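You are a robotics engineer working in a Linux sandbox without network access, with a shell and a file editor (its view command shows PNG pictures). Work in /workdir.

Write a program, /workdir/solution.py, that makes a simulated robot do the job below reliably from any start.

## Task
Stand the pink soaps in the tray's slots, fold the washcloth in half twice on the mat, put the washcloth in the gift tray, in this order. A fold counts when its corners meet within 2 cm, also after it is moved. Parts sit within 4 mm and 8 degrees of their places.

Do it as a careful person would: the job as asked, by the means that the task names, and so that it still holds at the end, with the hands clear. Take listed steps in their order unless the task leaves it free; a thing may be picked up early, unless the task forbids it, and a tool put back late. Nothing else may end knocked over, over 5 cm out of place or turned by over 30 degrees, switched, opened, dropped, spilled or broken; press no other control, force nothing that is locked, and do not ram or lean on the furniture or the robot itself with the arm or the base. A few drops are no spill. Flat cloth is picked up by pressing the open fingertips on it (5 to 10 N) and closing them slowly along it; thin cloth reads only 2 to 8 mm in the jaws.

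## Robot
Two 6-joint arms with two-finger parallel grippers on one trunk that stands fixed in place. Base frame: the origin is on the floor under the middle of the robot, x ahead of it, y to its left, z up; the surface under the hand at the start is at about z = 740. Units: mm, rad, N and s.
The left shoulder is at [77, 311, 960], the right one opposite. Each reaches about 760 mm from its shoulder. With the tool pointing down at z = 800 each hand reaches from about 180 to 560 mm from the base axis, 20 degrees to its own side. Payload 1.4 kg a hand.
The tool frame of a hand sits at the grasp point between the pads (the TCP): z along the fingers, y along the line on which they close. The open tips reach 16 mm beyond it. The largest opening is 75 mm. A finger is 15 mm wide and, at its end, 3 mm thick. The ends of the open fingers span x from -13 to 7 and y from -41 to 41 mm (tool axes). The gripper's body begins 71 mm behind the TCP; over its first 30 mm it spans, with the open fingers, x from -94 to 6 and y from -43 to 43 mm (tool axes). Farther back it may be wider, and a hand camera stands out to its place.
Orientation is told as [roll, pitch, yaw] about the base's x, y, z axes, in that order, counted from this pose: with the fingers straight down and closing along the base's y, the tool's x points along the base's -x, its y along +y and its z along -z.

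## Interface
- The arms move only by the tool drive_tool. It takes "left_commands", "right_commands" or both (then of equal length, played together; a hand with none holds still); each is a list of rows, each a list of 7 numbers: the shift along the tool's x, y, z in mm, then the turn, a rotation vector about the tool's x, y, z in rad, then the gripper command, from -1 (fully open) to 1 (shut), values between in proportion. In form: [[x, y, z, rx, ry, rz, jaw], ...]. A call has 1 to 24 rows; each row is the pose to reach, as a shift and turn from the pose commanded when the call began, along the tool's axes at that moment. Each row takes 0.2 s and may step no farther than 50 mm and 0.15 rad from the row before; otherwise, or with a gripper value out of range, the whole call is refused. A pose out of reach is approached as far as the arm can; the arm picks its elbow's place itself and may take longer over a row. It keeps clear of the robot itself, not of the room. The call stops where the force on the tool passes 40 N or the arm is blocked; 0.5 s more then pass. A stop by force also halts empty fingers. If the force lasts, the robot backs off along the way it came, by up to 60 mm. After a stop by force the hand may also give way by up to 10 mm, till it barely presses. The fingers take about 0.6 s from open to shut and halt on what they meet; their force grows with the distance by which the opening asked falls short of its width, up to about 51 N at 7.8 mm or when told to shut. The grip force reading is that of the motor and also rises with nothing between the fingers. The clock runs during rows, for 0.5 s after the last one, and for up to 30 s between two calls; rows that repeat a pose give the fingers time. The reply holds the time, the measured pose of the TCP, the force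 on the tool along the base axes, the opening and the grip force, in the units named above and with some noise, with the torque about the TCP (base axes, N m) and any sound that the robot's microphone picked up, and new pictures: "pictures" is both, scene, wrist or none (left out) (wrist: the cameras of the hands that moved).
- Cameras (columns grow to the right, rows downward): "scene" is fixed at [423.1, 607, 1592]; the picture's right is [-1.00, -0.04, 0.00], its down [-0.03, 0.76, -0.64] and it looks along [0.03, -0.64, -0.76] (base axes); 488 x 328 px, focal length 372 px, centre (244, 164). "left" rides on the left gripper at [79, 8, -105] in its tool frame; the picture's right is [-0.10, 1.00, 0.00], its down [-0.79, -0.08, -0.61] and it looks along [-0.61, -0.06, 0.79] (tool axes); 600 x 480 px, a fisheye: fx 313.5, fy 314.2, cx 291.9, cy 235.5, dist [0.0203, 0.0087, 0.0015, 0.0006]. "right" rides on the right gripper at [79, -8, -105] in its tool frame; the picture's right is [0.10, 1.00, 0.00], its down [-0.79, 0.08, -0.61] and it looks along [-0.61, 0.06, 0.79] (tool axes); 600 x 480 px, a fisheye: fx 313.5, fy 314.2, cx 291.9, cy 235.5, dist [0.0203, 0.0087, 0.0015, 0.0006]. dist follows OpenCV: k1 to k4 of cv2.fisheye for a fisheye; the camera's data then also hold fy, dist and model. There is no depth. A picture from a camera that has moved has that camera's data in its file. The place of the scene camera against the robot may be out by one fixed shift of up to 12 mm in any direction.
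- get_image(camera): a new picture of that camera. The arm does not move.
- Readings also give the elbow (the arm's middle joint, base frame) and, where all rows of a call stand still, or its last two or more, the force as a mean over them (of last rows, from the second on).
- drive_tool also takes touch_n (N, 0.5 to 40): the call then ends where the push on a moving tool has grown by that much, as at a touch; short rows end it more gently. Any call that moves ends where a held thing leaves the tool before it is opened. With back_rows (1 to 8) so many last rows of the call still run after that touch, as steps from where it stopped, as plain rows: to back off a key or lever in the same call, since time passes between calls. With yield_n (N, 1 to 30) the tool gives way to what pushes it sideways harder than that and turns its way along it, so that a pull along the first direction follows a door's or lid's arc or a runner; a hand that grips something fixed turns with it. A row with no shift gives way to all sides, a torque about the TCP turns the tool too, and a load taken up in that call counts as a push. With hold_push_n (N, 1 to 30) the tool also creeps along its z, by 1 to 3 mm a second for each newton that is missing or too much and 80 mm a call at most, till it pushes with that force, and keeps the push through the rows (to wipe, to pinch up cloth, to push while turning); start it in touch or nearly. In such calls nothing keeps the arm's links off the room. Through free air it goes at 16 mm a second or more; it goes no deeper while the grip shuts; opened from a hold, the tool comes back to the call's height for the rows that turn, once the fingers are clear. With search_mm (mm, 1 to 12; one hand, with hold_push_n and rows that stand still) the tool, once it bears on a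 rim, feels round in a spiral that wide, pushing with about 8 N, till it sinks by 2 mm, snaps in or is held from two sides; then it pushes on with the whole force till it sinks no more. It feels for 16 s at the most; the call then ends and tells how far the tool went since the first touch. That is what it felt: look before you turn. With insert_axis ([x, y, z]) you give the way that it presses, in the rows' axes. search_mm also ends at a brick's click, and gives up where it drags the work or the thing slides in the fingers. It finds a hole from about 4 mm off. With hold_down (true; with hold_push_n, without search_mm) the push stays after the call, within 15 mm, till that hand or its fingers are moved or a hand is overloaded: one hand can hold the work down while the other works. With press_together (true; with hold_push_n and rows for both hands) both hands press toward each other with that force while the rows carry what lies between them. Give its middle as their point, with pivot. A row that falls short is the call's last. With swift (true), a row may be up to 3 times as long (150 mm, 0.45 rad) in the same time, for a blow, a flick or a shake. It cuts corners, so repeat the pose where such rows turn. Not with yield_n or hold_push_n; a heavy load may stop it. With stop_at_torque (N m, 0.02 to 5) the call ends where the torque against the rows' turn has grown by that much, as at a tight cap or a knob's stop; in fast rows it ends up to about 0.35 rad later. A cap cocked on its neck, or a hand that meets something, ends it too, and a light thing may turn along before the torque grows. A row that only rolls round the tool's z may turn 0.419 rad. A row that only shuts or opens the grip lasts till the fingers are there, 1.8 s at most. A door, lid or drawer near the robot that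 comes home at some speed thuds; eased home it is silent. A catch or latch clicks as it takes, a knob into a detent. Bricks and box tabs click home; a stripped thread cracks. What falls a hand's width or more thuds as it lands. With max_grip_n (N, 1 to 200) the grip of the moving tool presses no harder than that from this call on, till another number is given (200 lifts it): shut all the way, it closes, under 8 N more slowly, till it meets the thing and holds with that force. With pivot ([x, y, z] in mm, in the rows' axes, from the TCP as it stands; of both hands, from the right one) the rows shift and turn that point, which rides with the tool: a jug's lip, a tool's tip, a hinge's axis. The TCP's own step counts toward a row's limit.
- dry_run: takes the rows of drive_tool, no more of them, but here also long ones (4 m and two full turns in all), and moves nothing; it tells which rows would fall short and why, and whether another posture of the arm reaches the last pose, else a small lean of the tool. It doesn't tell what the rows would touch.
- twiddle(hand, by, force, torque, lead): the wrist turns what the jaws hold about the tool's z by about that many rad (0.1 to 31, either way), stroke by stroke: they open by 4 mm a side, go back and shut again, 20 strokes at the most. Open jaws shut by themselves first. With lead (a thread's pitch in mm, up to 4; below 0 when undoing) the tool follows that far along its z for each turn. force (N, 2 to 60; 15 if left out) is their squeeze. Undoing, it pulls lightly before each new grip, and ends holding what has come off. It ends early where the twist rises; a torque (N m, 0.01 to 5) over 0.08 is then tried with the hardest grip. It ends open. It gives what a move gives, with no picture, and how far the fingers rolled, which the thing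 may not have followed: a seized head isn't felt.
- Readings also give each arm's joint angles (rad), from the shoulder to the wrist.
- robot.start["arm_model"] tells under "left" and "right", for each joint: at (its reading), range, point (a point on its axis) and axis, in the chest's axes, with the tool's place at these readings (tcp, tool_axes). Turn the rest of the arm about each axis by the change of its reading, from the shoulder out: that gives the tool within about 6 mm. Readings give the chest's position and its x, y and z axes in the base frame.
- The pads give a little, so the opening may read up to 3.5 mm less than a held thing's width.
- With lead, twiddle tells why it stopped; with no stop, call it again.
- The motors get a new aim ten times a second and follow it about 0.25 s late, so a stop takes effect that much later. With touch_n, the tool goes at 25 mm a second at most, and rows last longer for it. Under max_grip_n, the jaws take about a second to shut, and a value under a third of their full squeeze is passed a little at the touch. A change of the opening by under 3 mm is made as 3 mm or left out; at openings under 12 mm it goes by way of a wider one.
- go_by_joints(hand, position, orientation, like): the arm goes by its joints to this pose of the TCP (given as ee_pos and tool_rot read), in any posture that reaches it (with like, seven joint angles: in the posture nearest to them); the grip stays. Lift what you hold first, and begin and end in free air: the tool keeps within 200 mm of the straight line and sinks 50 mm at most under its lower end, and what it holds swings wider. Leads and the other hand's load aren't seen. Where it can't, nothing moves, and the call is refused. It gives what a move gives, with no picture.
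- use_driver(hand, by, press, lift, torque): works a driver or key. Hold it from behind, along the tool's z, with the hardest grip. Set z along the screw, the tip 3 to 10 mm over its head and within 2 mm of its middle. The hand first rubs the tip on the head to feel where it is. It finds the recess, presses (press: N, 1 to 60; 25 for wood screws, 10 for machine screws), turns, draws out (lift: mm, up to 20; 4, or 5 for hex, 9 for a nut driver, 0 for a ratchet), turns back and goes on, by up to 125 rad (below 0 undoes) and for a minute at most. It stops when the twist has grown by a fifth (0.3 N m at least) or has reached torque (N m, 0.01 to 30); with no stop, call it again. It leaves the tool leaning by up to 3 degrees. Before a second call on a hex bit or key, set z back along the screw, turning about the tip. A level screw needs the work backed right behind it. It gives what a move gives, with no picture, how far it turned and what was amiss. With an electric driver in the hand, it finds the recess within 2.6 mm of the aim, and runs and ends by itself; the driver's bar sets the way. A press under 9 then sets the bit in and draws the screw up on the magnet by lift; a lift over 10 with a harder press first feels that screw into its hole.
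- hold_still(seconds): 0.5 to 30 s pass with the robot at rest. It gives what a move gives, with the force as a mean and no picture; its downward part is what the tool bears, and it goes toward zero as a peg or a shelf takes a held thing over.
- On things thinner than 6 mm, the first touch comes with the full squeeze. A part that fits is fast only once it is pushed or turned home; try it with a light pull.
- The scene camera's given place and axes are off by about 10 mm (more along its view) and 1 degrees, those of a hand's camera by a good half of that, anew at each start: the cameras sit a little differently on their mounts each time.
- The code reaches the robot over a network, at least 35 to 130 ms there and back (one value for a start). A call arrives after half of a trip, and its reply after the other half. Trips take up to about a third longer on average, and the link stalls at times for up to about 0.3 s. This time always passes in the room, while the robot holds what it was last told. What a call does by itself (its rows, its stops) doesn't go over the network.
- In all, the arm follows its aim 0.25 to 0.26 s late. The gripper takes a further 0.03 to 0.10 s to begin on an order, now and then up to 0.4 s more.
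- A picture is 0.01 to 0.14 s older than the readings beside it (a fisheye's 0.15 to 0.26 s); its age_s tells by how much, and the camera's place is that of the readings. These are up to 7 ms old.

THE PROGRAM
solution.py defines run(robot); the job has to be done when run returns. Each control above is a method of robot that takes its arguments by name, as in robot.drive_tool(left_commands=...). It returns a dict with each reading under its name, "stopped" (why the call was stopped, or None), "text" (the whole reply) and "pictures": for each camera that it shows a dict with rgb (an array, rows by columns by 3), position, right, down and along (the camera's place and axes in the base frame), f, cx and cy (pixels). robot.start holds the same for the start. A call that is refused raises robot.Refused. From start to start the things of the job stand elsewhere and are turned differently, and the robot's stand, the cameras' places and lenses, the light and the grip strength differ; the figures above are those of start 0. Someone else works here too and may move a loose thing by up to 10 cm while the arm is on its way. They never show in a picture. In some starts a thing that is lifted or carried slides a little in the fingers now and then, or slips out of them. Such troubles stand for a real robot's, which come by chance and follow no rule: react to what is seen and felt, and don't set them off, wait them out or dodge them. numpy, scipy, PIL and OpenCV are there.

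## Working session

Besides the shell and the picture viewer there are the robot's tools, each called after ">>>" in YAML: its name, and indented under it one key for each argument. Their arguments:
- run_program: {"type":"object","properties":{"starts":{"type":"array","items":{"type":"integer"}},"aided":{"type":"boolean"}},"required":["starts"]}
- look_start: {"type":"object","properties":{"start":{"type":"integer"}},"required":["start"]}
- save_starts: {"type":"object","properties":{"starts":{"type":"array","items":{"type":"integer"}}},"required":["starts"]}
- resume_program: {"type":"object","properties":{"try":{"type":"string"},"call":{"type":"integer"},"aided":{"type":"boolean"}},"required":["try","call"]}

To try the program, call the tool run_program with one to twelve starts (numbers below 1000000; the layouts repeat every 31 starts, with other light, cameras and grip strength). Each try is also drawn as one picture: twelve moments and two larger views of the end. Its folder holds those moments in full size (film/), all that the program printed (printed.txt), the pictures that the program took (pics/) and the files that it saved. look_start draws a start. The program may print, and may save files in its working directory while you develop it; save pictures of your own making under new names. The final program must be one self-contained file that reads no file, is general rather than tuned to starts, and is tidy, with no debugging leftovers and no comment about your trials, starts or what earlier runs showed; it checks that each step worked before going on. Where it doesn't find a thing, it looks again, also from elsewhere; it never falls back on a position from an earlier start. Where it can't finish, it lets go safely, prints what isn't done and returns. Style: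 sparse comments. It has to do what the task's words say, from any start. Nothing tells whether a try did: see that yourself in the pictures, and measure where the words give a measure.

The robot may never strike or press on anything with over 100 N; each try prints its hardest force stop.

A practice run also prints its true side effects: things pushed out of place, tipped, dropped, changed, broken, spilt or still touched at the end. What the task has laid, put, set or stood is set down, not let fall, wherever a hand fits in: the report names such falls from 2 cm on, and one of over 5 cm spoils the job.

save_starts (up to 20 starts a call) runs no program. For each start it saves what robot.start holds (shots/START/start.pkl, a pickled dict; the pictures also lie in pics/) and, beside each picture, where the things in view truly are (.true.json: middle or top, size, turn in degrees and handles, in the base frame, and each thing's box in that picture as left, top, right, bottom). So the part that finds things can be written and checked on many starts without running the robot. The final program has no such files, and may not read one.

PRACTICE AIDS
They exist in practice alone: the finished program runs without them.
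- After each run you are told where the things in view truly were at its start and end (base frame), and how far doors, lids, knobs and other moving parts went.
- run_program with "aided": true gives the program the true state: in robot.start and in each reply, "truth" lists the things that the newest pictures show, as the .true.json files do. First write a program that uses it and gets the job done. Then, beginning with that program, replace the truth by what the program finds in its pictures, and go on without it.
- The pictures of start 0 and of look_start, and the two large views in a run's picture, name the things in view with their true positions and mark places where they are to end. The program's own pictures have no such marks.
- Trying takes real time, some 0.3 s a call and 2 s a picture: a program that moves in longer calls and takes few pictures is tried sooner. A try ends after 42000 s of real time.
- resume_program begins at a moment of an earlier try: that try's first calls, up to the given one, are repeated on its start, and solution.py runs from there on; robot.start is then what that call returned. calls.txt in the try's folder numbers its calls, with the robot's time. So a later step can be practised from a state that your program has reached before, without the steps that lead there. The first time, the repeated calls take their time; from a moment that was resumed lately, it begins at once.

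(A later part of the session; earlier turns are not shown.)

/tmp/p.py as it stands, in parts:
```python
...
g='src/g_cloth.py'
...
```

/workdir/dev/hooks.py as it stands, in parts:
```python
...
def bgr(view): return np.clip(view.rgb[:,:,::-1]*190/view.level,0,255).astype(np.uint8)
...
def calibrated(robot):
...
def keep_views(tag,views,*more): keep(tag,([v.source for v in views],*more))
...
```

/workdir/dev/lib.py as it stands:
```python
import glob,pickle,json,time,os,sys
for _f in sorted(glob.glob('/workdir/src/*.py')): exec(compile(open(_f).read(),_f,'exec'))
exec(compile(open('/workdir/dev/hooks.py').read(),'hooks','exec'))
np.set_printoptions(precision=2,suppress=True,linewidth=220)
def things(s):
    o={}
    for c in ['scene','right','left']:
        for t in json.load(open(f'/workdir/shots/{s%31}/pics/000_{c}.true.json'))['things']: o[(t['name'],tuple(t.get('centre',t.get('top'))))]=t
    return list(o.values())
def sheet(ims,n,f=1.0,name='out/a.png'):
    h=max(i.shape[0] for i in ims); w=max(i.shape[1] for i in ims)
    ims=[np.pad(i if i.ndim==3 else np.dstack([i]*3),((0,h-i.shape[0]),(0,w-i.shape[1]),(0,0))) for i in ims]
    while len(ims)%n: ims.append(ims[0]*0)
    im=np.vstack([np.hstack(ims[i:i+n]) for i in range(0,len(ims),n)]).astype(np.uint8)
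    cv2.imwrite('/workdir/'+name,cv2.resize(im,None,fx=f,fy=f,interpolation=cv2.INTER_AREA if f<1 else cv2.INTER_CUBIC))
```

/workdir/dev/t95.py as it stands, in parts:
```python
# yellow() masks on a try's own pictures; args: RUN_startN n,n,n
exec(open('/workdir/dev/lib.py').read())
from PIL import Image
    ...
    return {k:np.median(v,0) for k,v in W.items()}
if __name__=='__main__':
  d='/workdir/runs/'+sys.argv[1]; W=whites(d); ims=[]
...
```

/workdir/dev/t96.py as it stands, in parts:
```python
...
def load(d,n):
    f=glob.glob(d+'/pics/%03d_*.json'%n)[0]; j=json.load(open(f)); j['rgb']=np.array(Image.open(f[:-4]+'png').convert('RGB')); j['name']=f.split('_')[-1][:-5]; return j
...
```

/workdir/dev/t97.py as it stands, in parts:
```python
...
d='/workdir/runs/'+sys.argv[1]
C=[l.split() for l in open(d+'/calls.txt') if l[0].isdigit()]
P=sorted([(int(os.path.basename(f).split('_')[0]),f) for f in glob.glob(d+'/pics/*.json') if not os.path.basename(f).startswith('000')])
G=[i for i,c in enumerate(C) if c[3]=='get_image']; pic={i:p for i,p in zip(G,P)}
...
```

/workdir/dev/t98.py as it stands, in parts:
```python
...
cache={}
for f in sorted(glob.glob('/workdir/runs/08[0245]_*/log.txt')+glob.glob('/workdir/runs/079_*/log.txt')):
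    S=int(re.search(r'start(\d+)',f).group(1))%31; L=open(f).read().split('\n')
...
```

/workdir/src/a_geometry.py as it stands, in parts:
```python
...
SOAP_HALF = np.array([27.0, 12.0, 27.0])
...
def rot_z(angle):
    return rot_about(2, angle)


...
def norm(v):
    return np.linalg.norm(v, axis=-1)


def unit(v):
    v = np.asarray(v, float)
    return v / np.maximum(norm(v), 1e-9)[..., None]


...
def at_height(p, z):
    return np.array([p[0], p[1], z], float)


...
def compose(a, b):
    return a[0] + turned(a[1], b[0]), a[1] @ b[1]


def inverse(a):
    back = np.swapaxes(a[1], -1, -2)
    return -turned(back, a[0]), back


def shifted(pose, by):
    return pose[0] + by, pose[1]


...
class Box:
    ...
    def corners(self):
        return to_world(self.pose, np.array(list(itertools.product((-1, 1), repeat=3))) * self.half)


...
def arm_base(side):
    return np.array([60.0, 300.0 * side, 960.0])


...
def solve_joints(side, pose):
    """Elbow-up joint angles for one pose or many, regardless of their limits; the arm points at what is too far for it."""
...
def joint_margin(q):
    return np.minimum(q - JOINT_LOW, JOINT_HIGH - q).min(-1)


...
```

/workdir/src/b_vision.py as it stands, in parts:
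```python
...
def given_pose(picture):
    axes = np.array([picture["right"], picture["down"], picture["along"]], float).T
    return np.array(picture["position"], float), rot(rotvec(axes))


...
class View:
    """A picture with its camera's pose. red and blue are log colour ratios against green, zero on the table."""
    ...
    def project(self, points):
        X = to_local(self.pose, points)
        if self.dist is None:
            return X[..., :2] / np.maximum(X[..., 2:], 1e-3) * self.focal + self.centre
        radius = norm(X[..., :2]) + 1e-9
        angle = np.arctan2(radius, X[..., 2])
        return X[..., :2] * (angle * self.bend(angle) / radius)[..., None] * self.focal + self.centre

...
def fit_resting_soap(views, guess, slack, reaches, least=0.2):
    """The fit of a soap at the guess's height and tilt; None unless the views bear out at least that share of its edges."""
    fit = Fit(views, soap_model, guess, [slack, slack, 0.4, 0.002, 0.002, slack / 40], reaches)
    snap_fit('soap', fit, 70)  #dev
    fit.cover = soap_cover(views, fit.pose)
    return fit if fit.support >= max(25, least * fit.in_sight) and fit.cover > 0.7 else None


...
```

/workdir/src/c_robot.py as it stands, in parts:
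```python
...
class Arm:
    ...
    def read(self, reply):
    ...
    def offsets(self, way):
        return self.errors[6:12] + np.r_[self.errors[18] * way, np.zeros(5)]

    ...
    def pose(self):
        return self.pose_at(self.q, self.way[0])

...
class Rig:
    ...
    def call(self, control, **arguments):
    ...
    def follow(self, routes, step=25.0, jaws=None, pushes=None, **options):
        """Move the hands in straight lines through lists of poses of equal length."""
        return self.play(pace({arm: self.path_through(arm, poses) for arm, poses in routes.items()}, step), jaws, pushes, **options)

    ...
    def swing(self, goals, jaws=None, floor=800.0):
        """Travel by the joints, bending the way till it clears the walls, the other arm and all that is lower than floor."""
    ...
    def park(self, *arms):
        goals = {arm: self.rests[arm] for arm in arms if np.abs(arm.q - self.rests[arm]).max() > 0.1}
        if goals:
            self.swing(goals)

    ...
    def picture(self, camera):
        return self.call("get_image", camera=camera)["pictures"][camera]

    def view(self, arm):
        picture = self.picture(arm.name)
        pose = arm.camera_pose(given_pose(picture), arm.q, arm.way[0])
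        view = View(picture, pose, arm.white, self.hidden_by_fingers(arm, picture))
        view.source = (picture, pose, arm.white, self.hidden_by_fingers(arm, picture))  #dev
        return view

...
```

```bash
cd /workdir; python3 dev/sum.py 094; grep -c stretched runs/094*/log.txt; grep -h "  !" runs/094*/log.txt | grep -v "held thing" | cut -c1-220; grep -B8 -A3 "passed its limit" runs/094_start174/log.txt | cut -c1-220
```

```text
094_174 <a soap is no longer where it was> ! <a soap is no longer where it was>x2 soaps@314/646s Sx2 F1@377 ! ~x4 F2 Q16 (17.4) stow16@535 T14 (17.4) DONE 14 z[10, 13, 20, 30]
094_175 ! <a soap slipped out of the fingers> ! <a soap slipped out of the fingers> soaps@269/514s S F1@305 ~x2 F2 Q9 (12.5) stow9@420 T17 (19.0) ~ T18 (17.4) DONE 18 z[9, 16, 21, 28]
094_176 ! <a soap slipped out of the fingers> ! soaps@234/476s Sx2 F1@304 ~x2 F2 Q18 (19.1) ~ Q26 (27.6) ~ Q21 (21.3) ~ Q24 (25.8) UNFOLD@462 ! D Sx2 <the washcloth is no longer where it wa> S <the washcloth is no longer where it wa> S <the washcloth is no longer where it wa> S <the washcloth is no longer where it wa> S <the washcloth is no longer where it wa> S <the washcloth is no longer where it wa> S p ~ S ! D p ~ S D Sx2 F1@862 ! ~x3 F2 Q15 (18.4) UNFOLD@975 S <the washcloth is no longer where it wa> TROUBLE time limit
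094_178 soaps@191/350s S p ~ S F1@269 ! ~x2 F2 Q13 (13.7) ~ Q12 (14.0) stow12@404 T15 (15.8) DONE 15 z[8, 13, 19, 31]
094_184 soaps@221/420s S p ~ Sx3 F1@356 !x2 ~x3 F2 Q13 (15.4) ~ Q14 (16.9) stow14@507 T15 (17.5) DONE 15 z[6, 12, 18, 32]
094_185 soaps@239/454s S p ~ S D p ~ D S F1@424 ! ~ F2 Q9 (10.9) stow9@525 T11 (11.7) DONE 11 z[7, 12, 18, 29]
runs/094_start174/log.txt:18
runs/094_start175/log.txt:8
runs/094_start176/log.txt:41
runs/094_start178/log.txt:0
runs/094_start184/log.txt:14
runs/094_start185/log.txt:17
[172 351s]   ! ['stops so far: 1, the hardest at 40 N', 'stopped in row 12 (left hand): the force on the tool passed its limit at 40 N (the readings are from after the stop); the commanded pose is now the measured one']
[193 395s]   ! ["right hand out of reach, approached as far as the arm can: row 8 (row 8: the arm would meet the robot's body; short by 4.0 mm and 0.122 rad)"]
[696 1405s]   ! ["left hand out of reach, approached as far as the arm can: row 1 (row 1: the arm can't take that pose from this posture; short by 0.0 mm and 0.105 rad)"]
[163 328s] PICK slot 2 2.78 left [676.65 175.8  767.18 -24.69] 24.00 35.00
[165 335s] hover [ 5.44  3.8   0.08  0.04 -0.   -5.36] 66 214 0.81
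[166 338s]    stretched 34
[167 341s]    settle [-0.71 -0.79 -1.02  0.01  0.16 -0.2 ]
[168 342s]    stretched 38
[170 347s] gripped 23.70 [ 3.77 -0.94  2.1   0.06  0.52 -0.14]
[171 347s]   pattern [ -8.63   0.44 -20.67   0.     0.     0.  ] 0.94 1813
[171 347s] in hand [ -8.37  -1.01 -20.8   -0.1    0.01   0.05] 7
[172 351s]   ! ['stops so far: 1, the hardest at 40 N', 'stopped in row 12 (left hand): the force on the tool passed its limit at 40 N (the readings are from after the stop); the commanded pose is now the measured one']
[172 351s]    stretched 31
[173 353s] PLACE [ 346.29 -156.36  769.   -120.  ] False
[174 357s]    stretched 36
```

```bash
cd /workdir; awk -F'[][ ]' '$2>=455 && $2<=640' runs/094_start176/log.txt | cut -c1-230 | grep -v "settle\|tray?" | head -90
```

```text
[458 852s] look [ 410.82 -229.92] 20464 True [0.58 0.69 1.46 1.68] C (-71,-76,32) (-66,-94,21) (-64,-84,8) (-70,-70,3) span 24
[458 852s]   folded? [ 413.85 -234.1     0.25   -1.  ] [-0.17 -0.45  0.77 12.56] [[-2.0, 3.0], [-1.0, 2.0], [-1.0, 1.0], [3.0, 16.0]]
[459 852s] QUARTER [ 413.85 -234.1     0.25   -1.  ] C (-68,-65,32) (-63,-83,21) (-61,-73,8) (-66,-59,3) span 24
[462 854s]   seen [-68.4 -65.7] [-67.4 -58.3] [-62.6 -83.6] [-68.9 -67.6] [-63.6 -83.6] true (-66,-59,3) (-61,-73,8) (-63,-83,21) (-68,-65,32)
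[462 854s]   spread 25.8 [0.53 0.88]
[462 854s]   plan [ 483.83 -300.96    2.61    1.      1.  ] cost 0.80 2.14 4 [('right', [[15.0, 10.0], [-30.0, 30.0]])]
[462 854s] UNFOLD
[467 865s] pressed [-1.2 -0.2 11.2  6.5]
[468 868s]   ! ['stopped in row 6 (right hand): the held thing left the tool; the commanded pose is now the measured one']
[468 868s]   widths 25.80
[470 870s] shut (8.7, array([-3.25, -3.64])) C (-73,-43,14) (-67,-53,19) (-61,-54,8) (-67,-58,3) span 16
[475 890s]    stretched 28
[477 892s] led (8.1, array([ 7.58, -1.21,  4.82])) C (-59,-58,11) (-39,-58,6) (-34,-45,3) (64,109,3) span 208
[488 911s] look [ 419.5  -255.21] 18201 True [2.31 3.01 3.14 3.58] C (194,-22,4) (161,-42,5) (149,-35,3) (-28,10,3) span 224
[488 911s]   flat? [ 418.12 -254.41    2.61    1.  ] [-30.   -30.   -30.   -26.39 -19.74]
[488 911s]   plan [ 483.83 -300.96    1.83    1.      1.  ] cost 1.10 0.25 4 [('right', [[-58.0, 10.0], [15.0, 30.0]])]
[488 911s] DRAG [array([ 417.61, -209.33])]
[493 921s] pressed [ 0.4 -1.4  3.2  6.6]
[495 924s] shut (3.9, array([-1.12, -0.96])) C (199,-18,6) (161,-42,3) (149,-35,3) (-28,10,3) span 229
[499 935s] led (3.9, array([ 0.83, -4.83,  2.84])) C (78,-11,3) (44,-67,3) (-84,77,3) (-98,63,7) span 193
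[511 956s] look [ 499.67 -274.7 ] 31196 True [1.29 2.14 2.29 2.49] C (63,48,3) (79,-16,3) (-115,-5,3) (-114,-25,6) span 194
[511 956s]   flat? [ 498.64 -270.71    1.83    1.  ] [-30.   -30.   -30.     4.47  11.12]
[511 956s]   plan [ 455.67 -272.55    3.92   -1.     -1.  ] cost 6.26 1.78 4 [('left', [[-60.0, 46.0], [-60.0, 46.0]]), ('right', [[-16.0, 10.0], [-0.0, 52.0]])]
[511 956s]   plan [ 455.67 -272.55    0.52    1.     -1.  ] cost 4.82 2.18 4 [('left', [[5.0, 46.0], [-105.0, 52.0]]), ('right', [[-16.0, 10.0], [-75.0, 30.0]])]
[511 956s]   plan [ 455.67 -272.55    3.92   -1.     -1.  ] cost 7.68 2.59 4 [('left', [[-60.0, 46.0], [-60.0, 46.0]]), ('right', [[60.0, 40.0], [-0.0, 52.0]])]
[511 956s] SPREAD [array([ 428.06, -251.06]), array([ 528.68, -381.49])]
[518 973s] pressed [-2.6 -1.9  6.2  7.7] [-1.2 -0.   1.9  7.8]
[520 976s] shut (3.6, array([ 1.81, -3.29])) (3.9, array([-1.61,  1.43])) C (63,47,1) (79,-16,3) (-89,-21,14) (-96,-32,7) span 178
[524 988s] led (3.3, array([ 21.82, -10.68,  21.36])) (3.9, array([-23.72,  53.43,   1.79])) C (114,178,3) (110,-84,19) (-71,71,19) (-75,57,21) span 262
[537 1014s] look [ 422.86 -274.32] 40060 True [1.21 1.32 1.41 1.79] C (96,148,3) (-128,15,20) (109,-84,6) (113,-89,8) span 262
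[537 1014s]   flat? [ 420.41 -262.13    3.94   -1.  ] [-30.   -30.   -30.    -9.14   4.81]
[537 1014s]   plan [ 469.88 -258.47    0.52    1.      1.  ] cost 7.00 2.54 4 [('left', [[-56.0, 46.0], [-45.0, 46.0]]), ('right', [[62.0, 20.0], [15.0, 30.0]])]
[537 1014s]   plan [ 469.88 -258.47    0.52    1.     -1.  ] cost 4.00 2.25 4 [('left', [[-56.0, 46.0], [-45.0, 46.0]]), ('right', [[0.0, 10.0], [15.0, 30.0]])]
[537 1014s]   plan [ 455.67 -272.55    0.52    1.     -1.  ] cost 5.50 3.31 4 [('left', [[-56.0, 46.0], [-105.0, 52.0]]), ('right', [[47.0, 10.0], [15.0, 30.0]])]
[537 1014s]   plan [ 455.67 -272.55    3.92   -1.      1.  ] cost 7.74 2.37 4 [('left', [[-103.0, 40.0], [-60.0, 46.0]]), ('right', [[62.0, 20.0], [-0.0, 52.0]])]
[537 1014s] SPREAD [array([ 514.97, -192.25]), array([ 441.29, -386.15])]
[539 1030s]    stretched 33 90
[541 1032s] SURPRISE the washcloth is no longer where it was
[544 1039s]    stretched 33
[553 1056s] look [ 422.59 -272.2 ] 40629 True [0.68 0.73 1.34 1.89] C (96,148,3) (-128,15,20) (109,-84,6) (113,-89,8) span 262
[553 1056s]   flat? [ 424.48 -262.76    3.95   -1.  ] [-30.   -30.   -30.    -8.51   4.39]
[553 1056s]   plan [ 469.88 -258.47    0.52    1.     -1.  ] cost 5.44 3.52 4 [('left', [[-28.0, 46.0], [-75.0, 52.0]]), ('right', [[51.0, 10.0], [15.0, 30.0]])]
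[553 1056s]   plan [ 469.88 -258.47    0.52    1.     -1.  ] cost 4.01 2.31 4 [('left', [[-58.0, 46.0], [-45.0, 46.0]]), ('right', [[4.0, 10.0], [15.0, 30.0]])]
[553 1056s]   plan [ 455.67 -272.55    3.92   -1.      1.  ] cost 6.42 1.70 4 [('left', [[-99.0, 40.0], [-60.0, 46.0]]), ('right', [[4.0, 10.0], [-0.0, 52.0]])]
[553 1056s]   plan [ 469.88 -258.47    0.52    1.      1.  ] cost 7.07 2.60 4 [('left', [[-58.0, 46.0], [-45.0, 46.0]]), ('right', [[65.0, 20.0], [15.0, 30.0]])]
[553 1056s]   plan [ 455.67 -272.55    3.92   -1.      1.  ] cost 7.67 2.37 4 [('left', [[-99.0, 40.0], [-60.0, 46.0]]), ('right', [[65.0, 20.0], [-0.0, 52.0]])]
[553 1056s] SPREAD [array([ 517.16, -188.66]), array([ 437.75, -384.88])]
[555 1073s]    stretched 31 91
[557 1075s] SURPRISE the washcloth is no longer where it was
[560 1083s]    stretched 31
[568 1094s] look [ 425.31 -270.23] 41806 True [0.65 1.35 1.37 1.9 ] C (96,148,3) (-128,15,20) (109,-84,6) (113,-89,8) span 262
[568 1094s]   flat? [ 423.46 -255.03    3.92   -1.  ] [-30.   -30.   -30.    -6.81   5.97]
[568 1094s]   plan [ 469.88 -258.47    0.52    1.     -1.  ] cost 4.00 2.08 4 [('left', [[-58.0, 46.0], [-45.0, 46.0]]), ('right', [[3.0, 10.0], [15.0, 30.0]])]
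[568 1094s]   plan [ 469.88 -258.47    0.52    1.      1.  ] cost 7.02 2.36 4 [('left', [[-58.0, 46.0], [-45.0, 46.0]]), ('right', [[67.0, 20.0], [15.0, 30.0]])]
[568 1094s]   plan [ 469.88 -258.47    0.52    1.     -1.  ] cost 5.44 2.88 4 [('left', [[-28.0, 46.0], [-75.0, 46.0]]), ('right', [[49.0, 10.0], [15.0, 30.0]])]
[568 1094s]   plan [ 455.67 -272.55    3.92   -1.     -1.  ] cost 6.43 1.70 4 [('left', [[-101.0, 40.0], [-60.0, 46.0]]), ('right', [[3.0, 10.0], [-0.0, 52.0]])]
[568 1094s] SPREAD [array([ 518.65, -183.05]), array([ 442.2 , -384.62])]
[570 1109s]    stretched 34 89
[572 1111s] SURPRISE the washcloth is no longer where it was
[575 1118s]    stretched 34
[584 1132s] look [ 423.23 -276.65] 40184 True [0.83 1.11 1.49 1.9 ] C (96,148,3) (-128,15,20) (109,-84,6) (113,-89,8) span 262
[584 1132s]   plan [ 469.88 -258.47    0.52    1.     -1.  ] cost 5.45 4.05 4 [('left', [[-26.0, 46.0], [-75.0, 46.0]]), ('right', [[-97.0, -10.0], [-15.0, 30.0]])]
[584 1132s]   plan [ 469.88 -258.47    0.52    1.      1.  ] cost 7.08 2.71 4 [('left', [[-56.0, 46.0], [-45.0, 46.0]]), ('right', [[60.0, 20.0], [15.0, 30.0]])]
[584 1132s]   plan [ 469.88 -258.47    0.52    1.     -1.  ] cost 4.01 2.42 4 [('left', [[-56.0, 46.0], [-45.0, 46.0]]), ('right', [[-1.0, 10.0], [15.0, 30.0]])]
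[584 1132s]   plan [ 455.67 -272.55    3.92   -1.      1.  ] cost 7.76 2.37 4 [('left', [[-97.0, 40.0], [-60.0, 46.0]]), ('right', [[60.0, 20.0], [-0.0, 52.0]])]
[584 1132s]   plan [ 455.67 -272.55    3.92   -1.      1.  ] cost 6.23 1.70 4 [('left', [[-97.0, 40.0], [-60.0, 46.0]]), ('right', [[-1.0, 10.0], [-0.0, 52.0]])]
[584 1132s] SPREAD [array([ 516.72, -192.68]), array([ 442.46, -386.95])]
[586 1148s]    stretched 30 90
[588 1150s] SURPRISE the washcloth is no longer where it was
[591 1158s]    stretched 31
[600 1175s] look [ 422.58 -275.07] 39834 True [1.19 1.38 1.54 1.75] C (96,148,3) (-128,15,20) (109,-84,6) (113,-89,8) span 262
[600 1175s]   plan [ 469.88 -258.47    0.52    1.      1.  ] cost 7.04 2.78 4 [('left', [[-58.0, 46.0], [-45.0, 46.0]]), ('right', [[63.0, 20.0], [15.0, 30.0]])]
[600 1175s]   plan [ 469.88 -258.47    0.52    1.     -1.  ] cost 4.01 2.49 4 [('left', [[-58.0, 46.0], [-45.0, 46.0]]), ('right', [[-2.0, 10.0], [15.0, 30.0]])]
[600 1175s]   plan [ 469.88 -258.47    0.52    1.     -1.  ] cost 5.45 3.87 4 [('left', [[-28.0, 46.0], [-75.0, 46.0]]), ('right', [[-100.0, -10.0], [-15.0, 30.0]])]
[600 1175s]   plan [ 455.67 -272.55    3.92   -1.      1.  ] cost 7.70 2.37 4 [('left', [[-100.0, 40.0], [-60.0, 46.0]]), ('right', [[63.0, 20.0], [-0.0, 52.0]])]
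[600 1175s] SPREAD [array([ 516.2 , -191.91]), array([ 440.4, -385.8])]
[602 1191s]    stretched 28 91
[604 1193s] SURPRISE the washcloth is no longer where it was
[607 1202s]    stretched 29
[616 1221s] look [ 421.97 -272.98] 40950 True [1.02 1.14 1.17 1.86] C (96,148,3) (-128,15,20) (109,-84,6) (113,-89,8) span 262
[616 1221s]   plan [ 469.88 -258.47    0.52    1.     -1.  ] cost 5.45 3.71 4 [('left', [[-26.0, 46.0], [-75.0, 46.0]]), ('right', [[-101.0, -10.0], [-15.0, 30.0]])]
[616 1221s]   plan [ 469.88 -258.47    0.52    1.      1.  ] cost 6.93 2.21 4 [('left', [[-56.0, 46.0], [-45.0, 46.0]]), ('right', [[63.0, 20.0], [15.0, 30.0]])]
[616 1221s]   plan [ 469.88 -258.47    0.52    1.      1.  ] cost 4.01 1.92 4 [('left', [[-56.0, 46.0], [-45.0, 46.0]]), ('right', [[-3.0, 10.0], [15.0, 30.0]])]
[616 1221s]   plan [ 455.67 -272.55    3.92   -1.      1.  ] cost 7.63 2.37 4 [('left', [[-101.0, 40.0], [-60.0, 46.0]]), ('right', [[63.0, 20.0], [-0.0, 52.0]])]
[616 1221s]   plan [ 455.67 -272.55    3.92   -1.      1.  ] cost 6.25 1.70 4 [('left', [[-101.0, 40.0], [-60.0, 46.0]]), ('right', [[-3.0, 10.0], [-0.0, 52.0]])]
[616 1221s] SPREAD [array([ 514.05, -188.93]), array([ 438.44, -386.09])]
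[618 1236s]    stretched 37 85
[620 1238s] SURPRISE the washcloth is no longer where it was
[623 1244s]    stretched 38
[632 1262s] look [ 423.77 -275.09] 39882 True [0.47 0.7  1.73 1.78] C (96,148,3) (-128,15,20) (109,-84,6) (113,-89,8) span 262
```

```bash
cd /workdir; awk -F'[][ ]' '$2>=120 && $2<=260' runs/094_start174/log.txt | cut -c1-200 | grep -v "settle\|slot cover" | head -90; grep -n "class Pattern" -A42 src/b_vision.py
```

```text
[121 246s] gripped 23.70 [ 0.95  0.28  1.45 -0.05  0.13 -0.06]
[122 246s]   pattern [-0.63 -0.61  0.31  0.    0.    0.  ] 0.87 3422
[122 246s] in hand [-0.74 -0.47  0.45  0.03  0.01 -0.05] 161
[123 248s] PLACE [ 551.22 -207.47  771.56  -56.34] True
[125 252s]   pattern [ 0.15 -0.    0.75  0.   -0.14  0.  ] 0.95 2588
[125 252s] tray seen [-0.14  1.37  2.2  -0.17 -0.08 -0.03] 254 256
[127 256s] entering [-1.47  0.05 10.94] [-0.1 -0.7  0. ]
[128 258s] seated [-2.58  0.46  0.35] [-5.8 -1.6  5.5]
[131 261s]   rise 1 [ 0.97  0.75  0.25  0.11 -0.41  0.13] [(np.float64(0.2), 122, 143), (np.float64(0.2), 122, 143), (np.float64(0.2), 123, 143)]
[133 265s]   beyond 1 0.000 [ -6.19 -11.79 276.25]
[133 265s] PICK slot 2 2.36 left [570.71 293.25 771.3  -44.9 ] 24.00 10.00
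[136 275s] SURPRISE a soap is no longer where it was
[145 293s] tray [ 582.78 -299.29  742.1   123.85] 569 655 [0, 1]
[154 307s]   soap [676.65 175.8  767.18] 155.31 True 678 1276 0.97
[154 307s]   soap [567.45 292.32 768.71] 137.27 True 448 1054 0.95
[154 307s]   soap [ 592.3  -178.21  771.23] 123.80 True 394 1070 0.85
[154 307s]   soap [ 550.14 -206.3   769.91] 124.15 True 376 961 0.81
[154 307s]   pinkest 0.96 [568. 292. 772.]
[163 328s]   pinkest 0.88 [568. 298. 772.]
[163 328s]   STRAY [571.46 294.36 766.89] [ 0.68  0.69 -0.23] 221 856 0.89 [2.09 2.1  2.78]
[163 328s] heaps [30450, 5625]
[163 328s] PICK slot 2 2.78 left [676.65 175.8  767.18 -24.69] 24.00 35.00
[165 335s] hover [ 5.44  3.8   0.08  0.04 -0.   -5.36] 66 214 0.81
[166 338s]    stretched 34
[168 342s]    stretched 38
[170 347s] gripped 23.70 [ 3.77 -0.94  2.1   0.06  0.52 -0.14]
[171 347s]   pattern [ -8.63   0.44 -20.67   0.     0.     0.  ] 0.94 1813
[171 347s] in hand [ -8.37  -1.01 -20.8   -0.1    0.01   0.05] 7
[172 351s]   ! ['stops so far: 1, the hardest at 40 N', 'stopped in row 12 (left hand): the force on the tool passed its limit at 40 N (the readings are from after the stop); the commanded pose is now
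[172 351s]    stretched 31
[173 353s] PLACE [ 346.29 -156.36  769.   -120.  ] False
[174 357s]    stretched 36
[176 359s]   pattern [ 1.35  0.32 -0.08  0.    0.    0.  ] 0.99 2995
[178 362s] stood [ -7.91  -4.31 -10.9   -0.3    2.37  -0.1 ]
[180 366s] PICK slot 2 0.17 right [ 346.5  -147.36  769.     59.9 ] 24.00 5.00
[184 378s] SURPRISE a soap is no longer where it was
[192 392s] tray [ 582.58 -299.4   742.21  123.63] 526 691 [0, 1]
[201 409s]   soap [ 591.87 -179.08  770.89] 122.94 True 733 1712 0.83
[201 409s]   soap [566.55 293.11 767.82] 134.38 True 720 1066 0.95
[201 409s]   soap [ 549.53 -207.68  770.22] 122.20 True 562 1598 0.82
[201 409s]   soap [ 338.85 -160.14  768.13] 58.24 True 434 579 0.94
[201 409s]   pinkest 0.91 [ 340. -158.  772.]
[211 434s]   pinkest 1.00 [568. 298. 752.]
[211 434s]   STRAY [559.24 284.7  769.15] [-0.74 -0.68  0.  ] 374 616 0.93 [2.55 2.57 2.6 ]
[211 434s]   pinkest 0.91 [ 340. -158.  772.]
[220 453s]   pinkest 0.96 [ 334. -164.  772.]
[220 453s]   STRAY [ 335.61 -162.78  770.87] [ 0.85 -0.52  0.  ] 560 856 1.00 [0.97 0.98 2.34]
[220 453s] heaps [29825, 5475]
[220 453s] PICK slot 2 0.37 right [ 335.61 -162.78  770.87 -121.61] 54.00 5.00
[222 458s] hover [-1.69 -0.44 -0.89  0.03  0.02  0.25] 196 214 0.95
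[225 464s] gripped 53.60 [1.6  0.35 3.4  0.3  0.09 0.27]
[226 464s]   pattern [ 0.44 -0.48 -0.41  0.    0.    0.  ] 0.96 5192
[226 464s] in hand [ 0.26 -0.27 -0.41 -0.03 -0.41 -0.19] 199
[227 466s] PLACE [ 509.79 -234.94  774.32  -56.37] True
[229 470s]   pattern [-0.18  0.32 -1.08 -0.17  0.    0.  ] 0.94 4309
[229 470s] tray seen [ 0.92  0.63 -0.76 -0.3   0.1   0.43] 188 211
[231 474s] entering [-0.92  0.36 10.38] [1.6 0.9 0.7]
[232 476s] seated [-1.23  0.12 -0.8 ] [-4.4 -0.8  4.8]
[235 479s]   rise 2 [ 0.34  0.67  0.7  -0.34 -0.43  0.01] [(np.float64(0.7), 109, 127), (np.float64(0.7), 109, 127), (np.float64(31.1), 9, 127)]
[238 486s]   beyond 2 0.000 [  7.12  -4.42 225.11]
[238 486s] PICK slot 3 2.53 left [559.24 284.7  769.15 -47.4 ] 54.00 5.00
[241 497s] SURPRISE a soap is no longer where it was
[250 516s] tray [ 582.1  -299.19  742.45  123.98] 491 645 [0, 1, 2]
[259 530s]   soap [566.86 290.99 766.81] 135.19 True 825 1284 0.97
[259 530s]   soap [ 591.03 -178.78  771.89] 122.72 True 562 1602 0.78
[259 530s]   pinkest 0.87 [568. 292. 772.]
427:class Pattern:
428-    """The stripes on a soap as one view shows them, by which it is followed in later ones."""
429-
430-    def __init__(self, view, soap):
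431-        faces = []
432-        for axis, sign in itertools.product(range(3), (-1, 1)):
433-            spans = [[sign * half] if i == axis else np.arange(-2 - half, half + 2.1) for i, half in enumerate(SOAP_HALF)]
434-            faces += [[*point, *sign * np.eye(3)[axis]] for point in itertools.product(*spans)]
435-        self.points, self.normals = np.hsplit(np.array(faces), 2)
436-        self.shades = view.look_up(view.pinkness(), to_world(soap, self.points))
437-        self.known = self.facing(view, soap) & view.sees(to_world(soap, self.points))
438-
439-    def facing(self, view, soap):
440-        return (unit(to_local(soap, view.pose[0]) - self.points) * self.normals).sum(1) > 0.3
441-
442-    def follow(self, view, guess, axes, turns=True):
443-        """The soap's pose, sought by shifts along some axes and turns about the second of them."""
444-        use = self.known & self.facing(view, guess)
445-        image, shades = view.pinkness(), unit(self.shades[use] - self.shades[use].mean())
446-
447-        def poses(moves):
448-            return guess[0] + moves[..., :3] @ axes.T, axes @ rot_y(moves[..., 3] * turns / 50) @ axes.T @ guess[1]
449-
450-        def misses(moves):
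451-            seen = view.look_up(image, carried(poses(moves), self.points[use]))
452-            return np.c_[unit(seen - seen.mean(1, keepdims=True)) - shades, 0.01 * moves]
453-
454-        moves = np.array(list(itertools.product(np.arange(-15, 16, 1.5), [0], np.arange(-15, 19, 1.5), [0])))
455-        move = moves[norm(misses(moves)).argmin()]
456-        for _ in range(20):
457-            miss = misses(move + 0.25 * np.vstack([np.zeros(4), np.eye(4), -np.eye(4)]))
458-            move = move - np.clip(np.linalg.lstsq(2 * (miss[1:5] - miss[5:]).T, miss[0], rcond=None)[0], -1, 1)
459-        note('  pattern', diff(poses(move), guess), 1 - miss[0] @ miss[0] / 2, use.sum())  #dev
460-        return poses(move)
461-
462-
463-def find_soaps(views):
464-    """The poses of the soaps that stand or lie level on the bench."""
465-    grid = Grid(*WORK_AREA, 3)
466-    masks = [soap_mask(view, 1.15 * (view.pose[0][2] - TABLE_Z)) for view in views]
467-    low, middle, high = (hull(views, masks, grid.points(z)) ** 2 for z in (748, 760, 786))
468-    guesses = []
469-    for tilt, half, images in ((0, SOAP_HALF[:2], (low + middle + high) / 3), (np.pi / 2, SOAP_HALF[::2], (low + middle - high) / 2)):
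```

```bash
cd /workdir; cat > dev/t99.py <<'E'
# pictures of given calls; args: RUN_startN c,c,c [cols]
exec(open('/workdir/dev/lib.py').read())
import glob,os,json
def pictures_of(run):
    d='/workdir/runs/'+run
    C=[l.split() for l in open(d+'/calls.txt') if l[0].isdigit()]
    P=sorted([(int(os.path.basename(f).split('_')[0]),f) for f in glob.glob(d+'/pics/*.json') if not os.path.basename(f).startswith('000')])
    G=[int(c[0]) for c in C if c[3]=='get_image']; return {g:p[1] for g,p in zip(G,P)}
if __name__=='__main__' and len(sys.argv)>2:
    pic=pictures_of(sys.argv[1]); ims=[]
    for c in map(int,sys.argv[2].split(',')):
        if c not in pic: print('no picture at',c); continue
        f=pic[c]; im=cv2.imread(f[:-4]+'png'); im=np.clip(im*(200/np.percentile(im,92)),0,255).astype(np.uint8)
        im=cv2.resize(im,(600,480)) if 'scene' in f else im; cv2.putText(im,'%d %s'%(c,os.path.basename(f)[:-5]),(4,16),0,0.6,(0,0,255),2); ims.append(im)
    sheet(ims,int(sys.argv[3]) if len(sys.argv)>3 else 3)
E
python3 dev/t99.py 094_start176 540,541,556,557,619,620; sed -n 536,545p runs/094_start176/calls.txt; ls runs/094_start176 | grep -n "cloth\|outline" | sed -n 10,26p
```

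```text
no picture at 540
no picture at 556
no picture at 619
536 1013.8 s get_image
537 1014.1 s get_image
538 1026.2 s drive_tool
539 1029.7 s drive_tool
540 1031.7 s hold_still
541 1031.8 s get_image
542 1032.0 s get_image
543 1035.5 s drive_tool
544 1038.9 s drive_tool
545 1041.0 s hold_still
11:d064_outline.jpg
12:d066_outline.jpg
13:d068_outline.jpg
14:d070_outline.jpg
15:d072_outline.jpg
16:d074_outline.jpg
17:d076_outline.jpg
18:d078_outline.jpg
19:d080_outline.jpg
20:d082_outline.jpg
21:d084_outline.jpg
22:d086_outline.jpg
23:d088_outline.jpg
24:d090_outline.jpg
25:d092_outline.jpg
26:d094_outline.jpg
27:d096_outline.jpg
```

View /workdir/out/a.png

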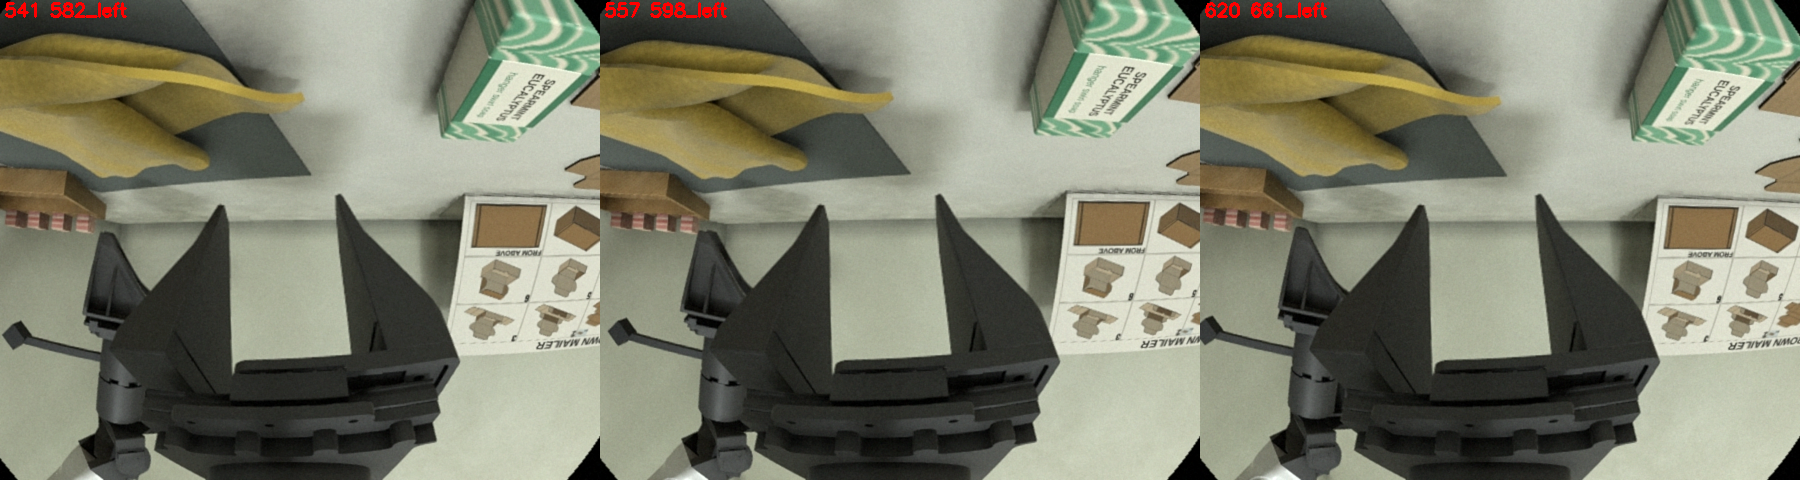

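```bash
cd /workdir; ls runs/094_start174 | grep "hover\|closed" | head -14; cat > /tmp/v.py <<'E'
exec(open('/workdir/dev/lib.py').read())
import glob
ims=[]
fs=sorted(glob.glob('/workdir/runs/094_start174/k*_hover.pkl')+glob.glob('/workdir/runs/094_start174/k*_closed.pkl'))
for f in fs[4:13]:
    d=pickle.load(open(f,'rb')); v=View(*d[0][0]); soap=d[1] if 'hover' in f else d[2]
    im=np.ascontiguousarray(bgr(v)); C=Box(soap,SOAP_HALF).corners(); P=v.project(C)
    for i in range(8):
        for j in range(i):
            if bin(i^j).count('1')==1: cv2.line(im,tuple(np.int32(P[i])),tuple(np.int32(P[j])),(255,0,0),1)
    cv2.putText(im,f.split('/')[-1],(4,16),0,0.6,(0,0,255),2); ims.append(im[:360])
sheet(ims,3)
E
python3 /tmp/v.py
```

```text
k006_hover.pkl
k007_closed.pkl
k011_hover.pkl
k012_closed.pkl
k014_hover.pkl
k015_closed.pkl
k019_hover.pkl
k023_hover.pkl
k024_closed.pkl
k026_hover.pkl
k031_hover.pkl
k032_closed.pkl
k036_hover.pkl
k040_hover.pkl
```

View /workdir/out/a.png

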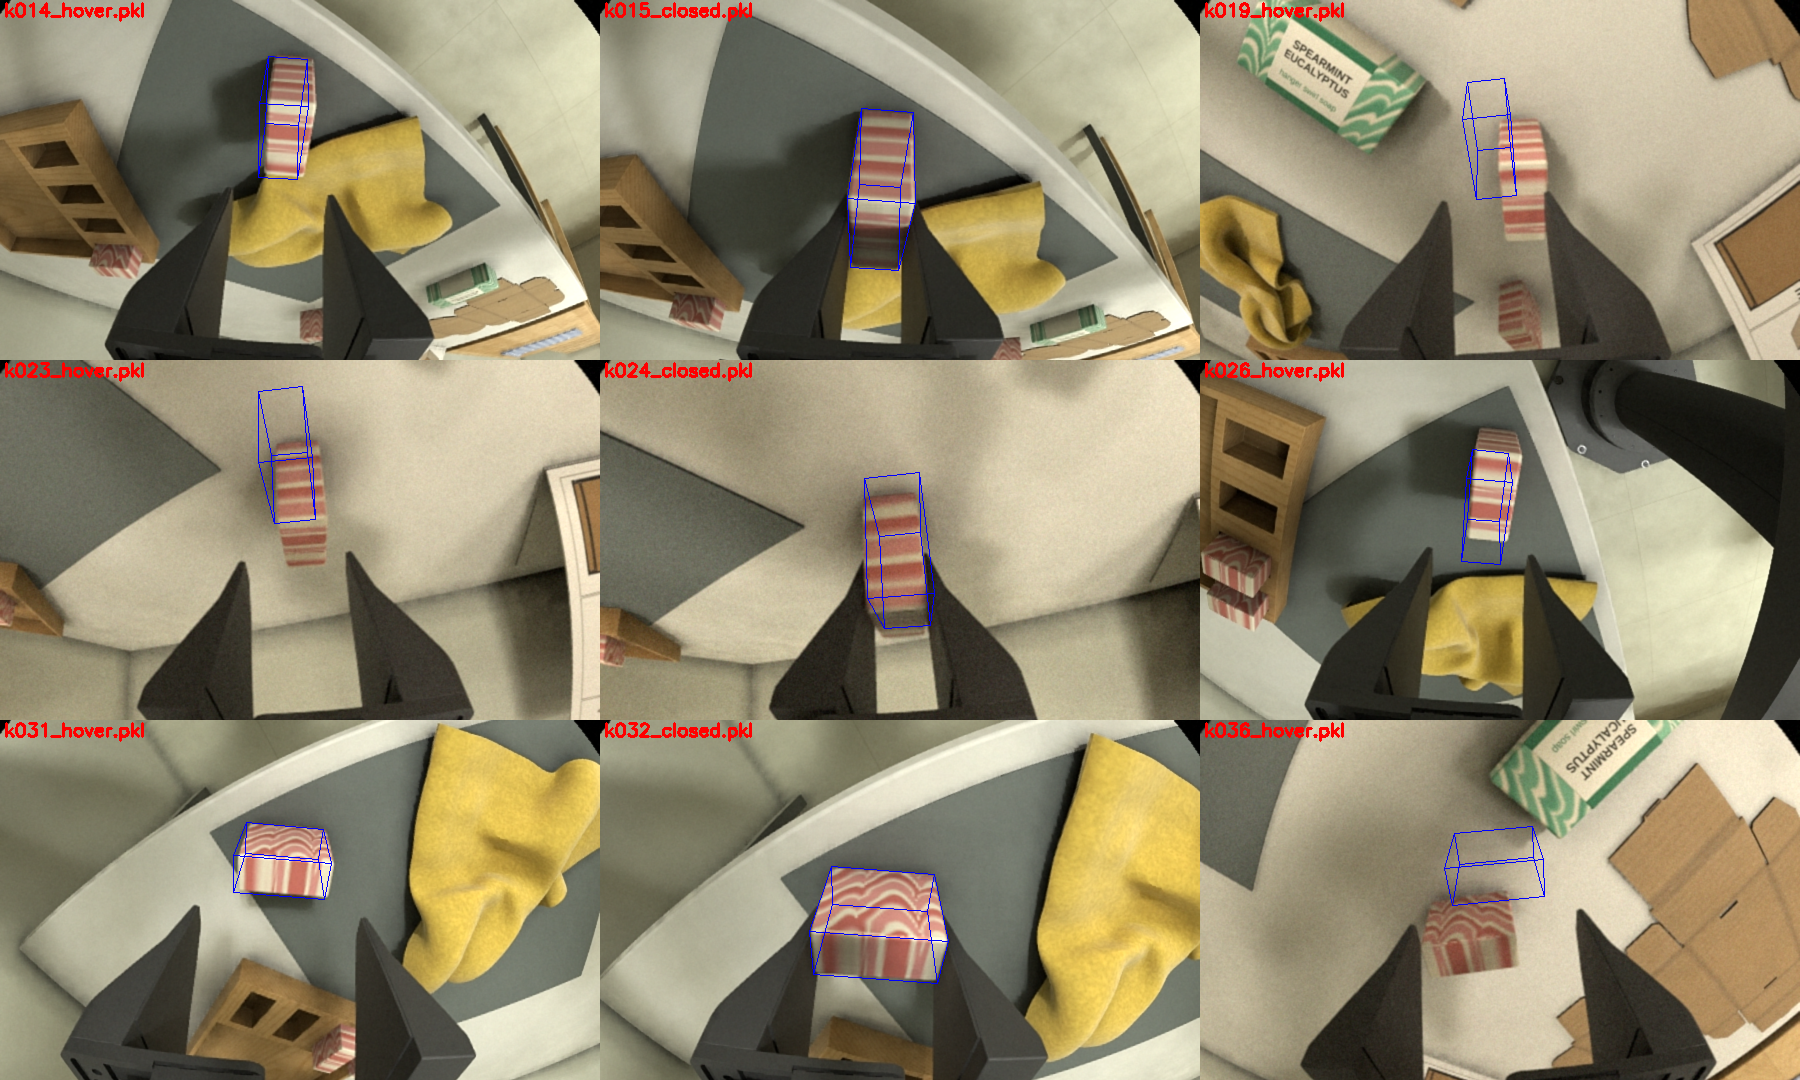

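```bash
cd /workdir; cat > /tmp/v.py <<'E'
exec(open('/workdir/dev/lib.py').read())
import glob,json
def note(*a): pass
def joints_of(side,given):
    mount=(np.array([79,8*side,-105.]),np.array([[-0.10*side,1,0],[-0.79,-0.08*side,-0.61],[-0.61,-0.06*side,0.79]]).T)
    u,_,vt=np.linalg.svd(mount[1]); mount=mount[0],u@vt
    return solve_joints(side,compose(given,inverse(mount)))
for run in sys.argv[1:]:
  for d in sorted(glob.glob('/workdir/runs/'+run+'*')):
    for f in sorted(glob.glob(d+'/k*_hover.pkl')):
        src,soap=pickle.load(open(f,'rb')); v=View(*src[0]); g=given_pose(src[0][0])
        qs={s:joints_of(s,g) for s in (1,-1)}; s=max(qs,key=lambda s:joint_margin(qs[s])+0.001*s*g[0][1])
        best=None
        for dx,dy in itertools.product((-24,-12,0,12,24),repeat=2):
            h=fit_resting_soap([v],shifted(soap,np.array([dx,dy,0.])),4,(14,9,6,4,3,3))
            if h and (best is None or h.support>best.support): best=h
        if best is None: print(f[14:],'none'); continue
        e=best.pose[0]-soap[0]
        print(f[14:-10],'LR'[s<0],np.degrees(qs[s]).round(),'off',e.round(1),best.support,'<<<' if norm(e)>8 else '')
E
python3 /tmp/v.py 094_start174 082_start50; grep errors runs/094_start174/log.txt | cut -c1-300; sed -n 133,137p runs/094_start174/calls.txt; sed -n 163,172p runs/094_start174/calls.txt;  sed -n 238,242p runs/094_start174/calls.txt
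```

```text
094_start174/k006 L [ 28.  13. 125.  26. 127.  73.] off [-2.2  1.3  1.1] 160 
094_start174/k011 L [ 5. 47. 68. 57. 87. 94.] off [0.2 1.7 0.1] 135 
094_start174/k014 R [ 31.  14. 120.  27.  89.   3.] off [-3.6  2.1  0. ] 193 
094_start174/k019 L [  2.  58.  46.  61.  81. -41.] off [32.4 -8.7  0.1] 101 <<<
094_start174/k023 L [ 10.  63.  42.  33.  79. -10.] off [26.8 -9.5  0.2] 104 <<<
094_start174/k026 R [ 28.  24. 105.  47.  87. -31.] off [-10.4 -12.8   0. ] 192 <<<
094_start174/k031 R [ 21.  19. 111.  46.  94.  53.] off [ 0.5  1.7 -0.9] 196 
094_start174/k036_hover.pkl none
094_start174/k040 L [ 12.  33. 104.  -2. 129.  42.] off [-1.4  2.6  1.8] 65 
094_start174/k043 R [ 18.  20. 112.  48.  89.  79.] off [ 0.9 -1.  -0.1] 202 
082_start50/k005 L [ 31.  13. 128.  22. 132.  73.] off [-1.6 -1.   0.7] 159 
082_start50/k009 L [ 5. 47. 68. 58. 88. 95.] off [-1.1  2.4 -0.2] 129 
082_start50/k012 R [ 30.  15. 118.  27.  89.   2.] off [-0.8  3.9 -0.1] 202 
082_start50/k016 L [  2.  57.  49.  59.  81. -40.] off [26.  -5.3  0.1] 108 <<<
082_start50/k021 L [-0. 56. 49. 59. 94. 44.] off [ 3.9  2.3 -0.9] 79 
082_start50/k024 R [ 28.  26. 102.  48.  91.  31.] off [ 2.5  4.6 -0.2] 202 
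082_start50/k028 L [ 10.  64.  43.  33.  78. -11.] off [29.2 -7.5  0. ] 95 <<<
082_start50/k032 L [ 10.  60.  47.  26.  80. -12.] off [ 4.6 -3.5 -0. ] 75 
082_start50/k035 R [ 29.  27. 101.  52.  89. -30.] off [ 4.1  6.7 -0.3] 200 
[24 33s] left errors [ 4.66 -0.4  -1.29] [ 1.22 -0.04  0.01 -0.01 -0.2   0.92  6.58  1.47 -1.26] [-2.    3.11 -1.41] [-0.04 -0.31  0.45 -0.15] misfits [ 1.59  2.11  3.33  2.36  1.57  4.64 12.73  5.59] mat [463.17 -34.02 742.  ] 0.12
[44 71s] right errors [-13.08   3.11   3.41] [-0.22 -0.56  0.28  0.19  0.47  0.81 -1.18  0.66 -0.42] [ 5.02  5.47 -2.  ] [-0.22  0.18  0.29 -0.11] misfits [ 1.61  2.15  3.3   2.4   1.55  4.62 12.81  5.51  3.78  2.88  5.29  1.98  2.32  1.87  1.8   2.17  2.03] mat [475.56 -35.58 742.  ] 0.35
133 264.7 s get_image
134 271.8 s drive_tool
135 275.2 s drive_tool
136 275.4 s get_image
137 278.9 s drive_tool
163 327.7 s get_image
164 335.2 s drive_tool
165 335.4 s get_image
166 338.3 s drive_tool
167 340.6 s hold_still
168 342.1 s drive_tool
169 344.2 s hold_still
170 347.0 s drive_tool
171 347.1 s get_image
172 350.6 s drive_tool
238 485.8 s get_image
239 493.3 s drive_tool
240 496.7 s drive_tool
241 496.9 s get_image
242 500.4 s drive_tool
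```

```bash
cd /workdir; cat > exp/e48.py <<'E'
def run(robot):
    rig,mat=calibrated(robot); a=rig.left
    off=at_height(rig.mat[0]-min(_MATS,key=lambda p:norm(p-at_height(rig.mat[0],0))),0)
    soaps=[(np.array(p)+off,rot_z(np.radians(y))) for p,y in (([580,286,767.],-46),([688,168,767.],155),([541,206,767.],-91),([394,199,767.],39))]
    def shoot(tag,soap):
        v=rig.view(a); best=None
        for dx,dy in itertools.product((-12,0,12,24,36),(-12,0,12)):
            h=fit_resting_soap([v],shifted(soap,np.array([dx,dy,0.])),4,(14,9,6,4,3,3))
            if h and (best is None or h.support>best.support): best=h
        keep_views('v',[v],soap)
        note(tag,np.degrees(a.q).round(1),'aim-q',np.degrees(a.goal-a.q).round(1),'off',best and (best.pose[0]-soap[0]).round(1),best and best.support,'age',v.source[0].get('age_s'))
    for k,q in ((0,[2,58,46,61,81,-41]),(1,[10,63,42,33,79,-10]),(0,[12,33,104,-2,129,42]),(2,[5,47,68,57,87,94])):
        q=np.radians(q)-a.offsets(0)*0
        rig.swing({a:q},{a:60}); shoot('arrive',soaps[k])
        for _ in range(2): rig.call('hold_still',seconds=1.0); shoot('  wait',soaps[k])
        P=a.pose; out=unit(at_height(P[0]-arm_base(1),0))
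        for s in (-25,-60,-25,0):
            rig.follow({a:[shifted(P,s*out)]},8); rig.call('hold_still',seconds=1.0); shoot('  at %d'%s,soaps[k])
        rig.park(a)
E
python3 dev/build.py exp/e48.py
```

```text
(no output)
```

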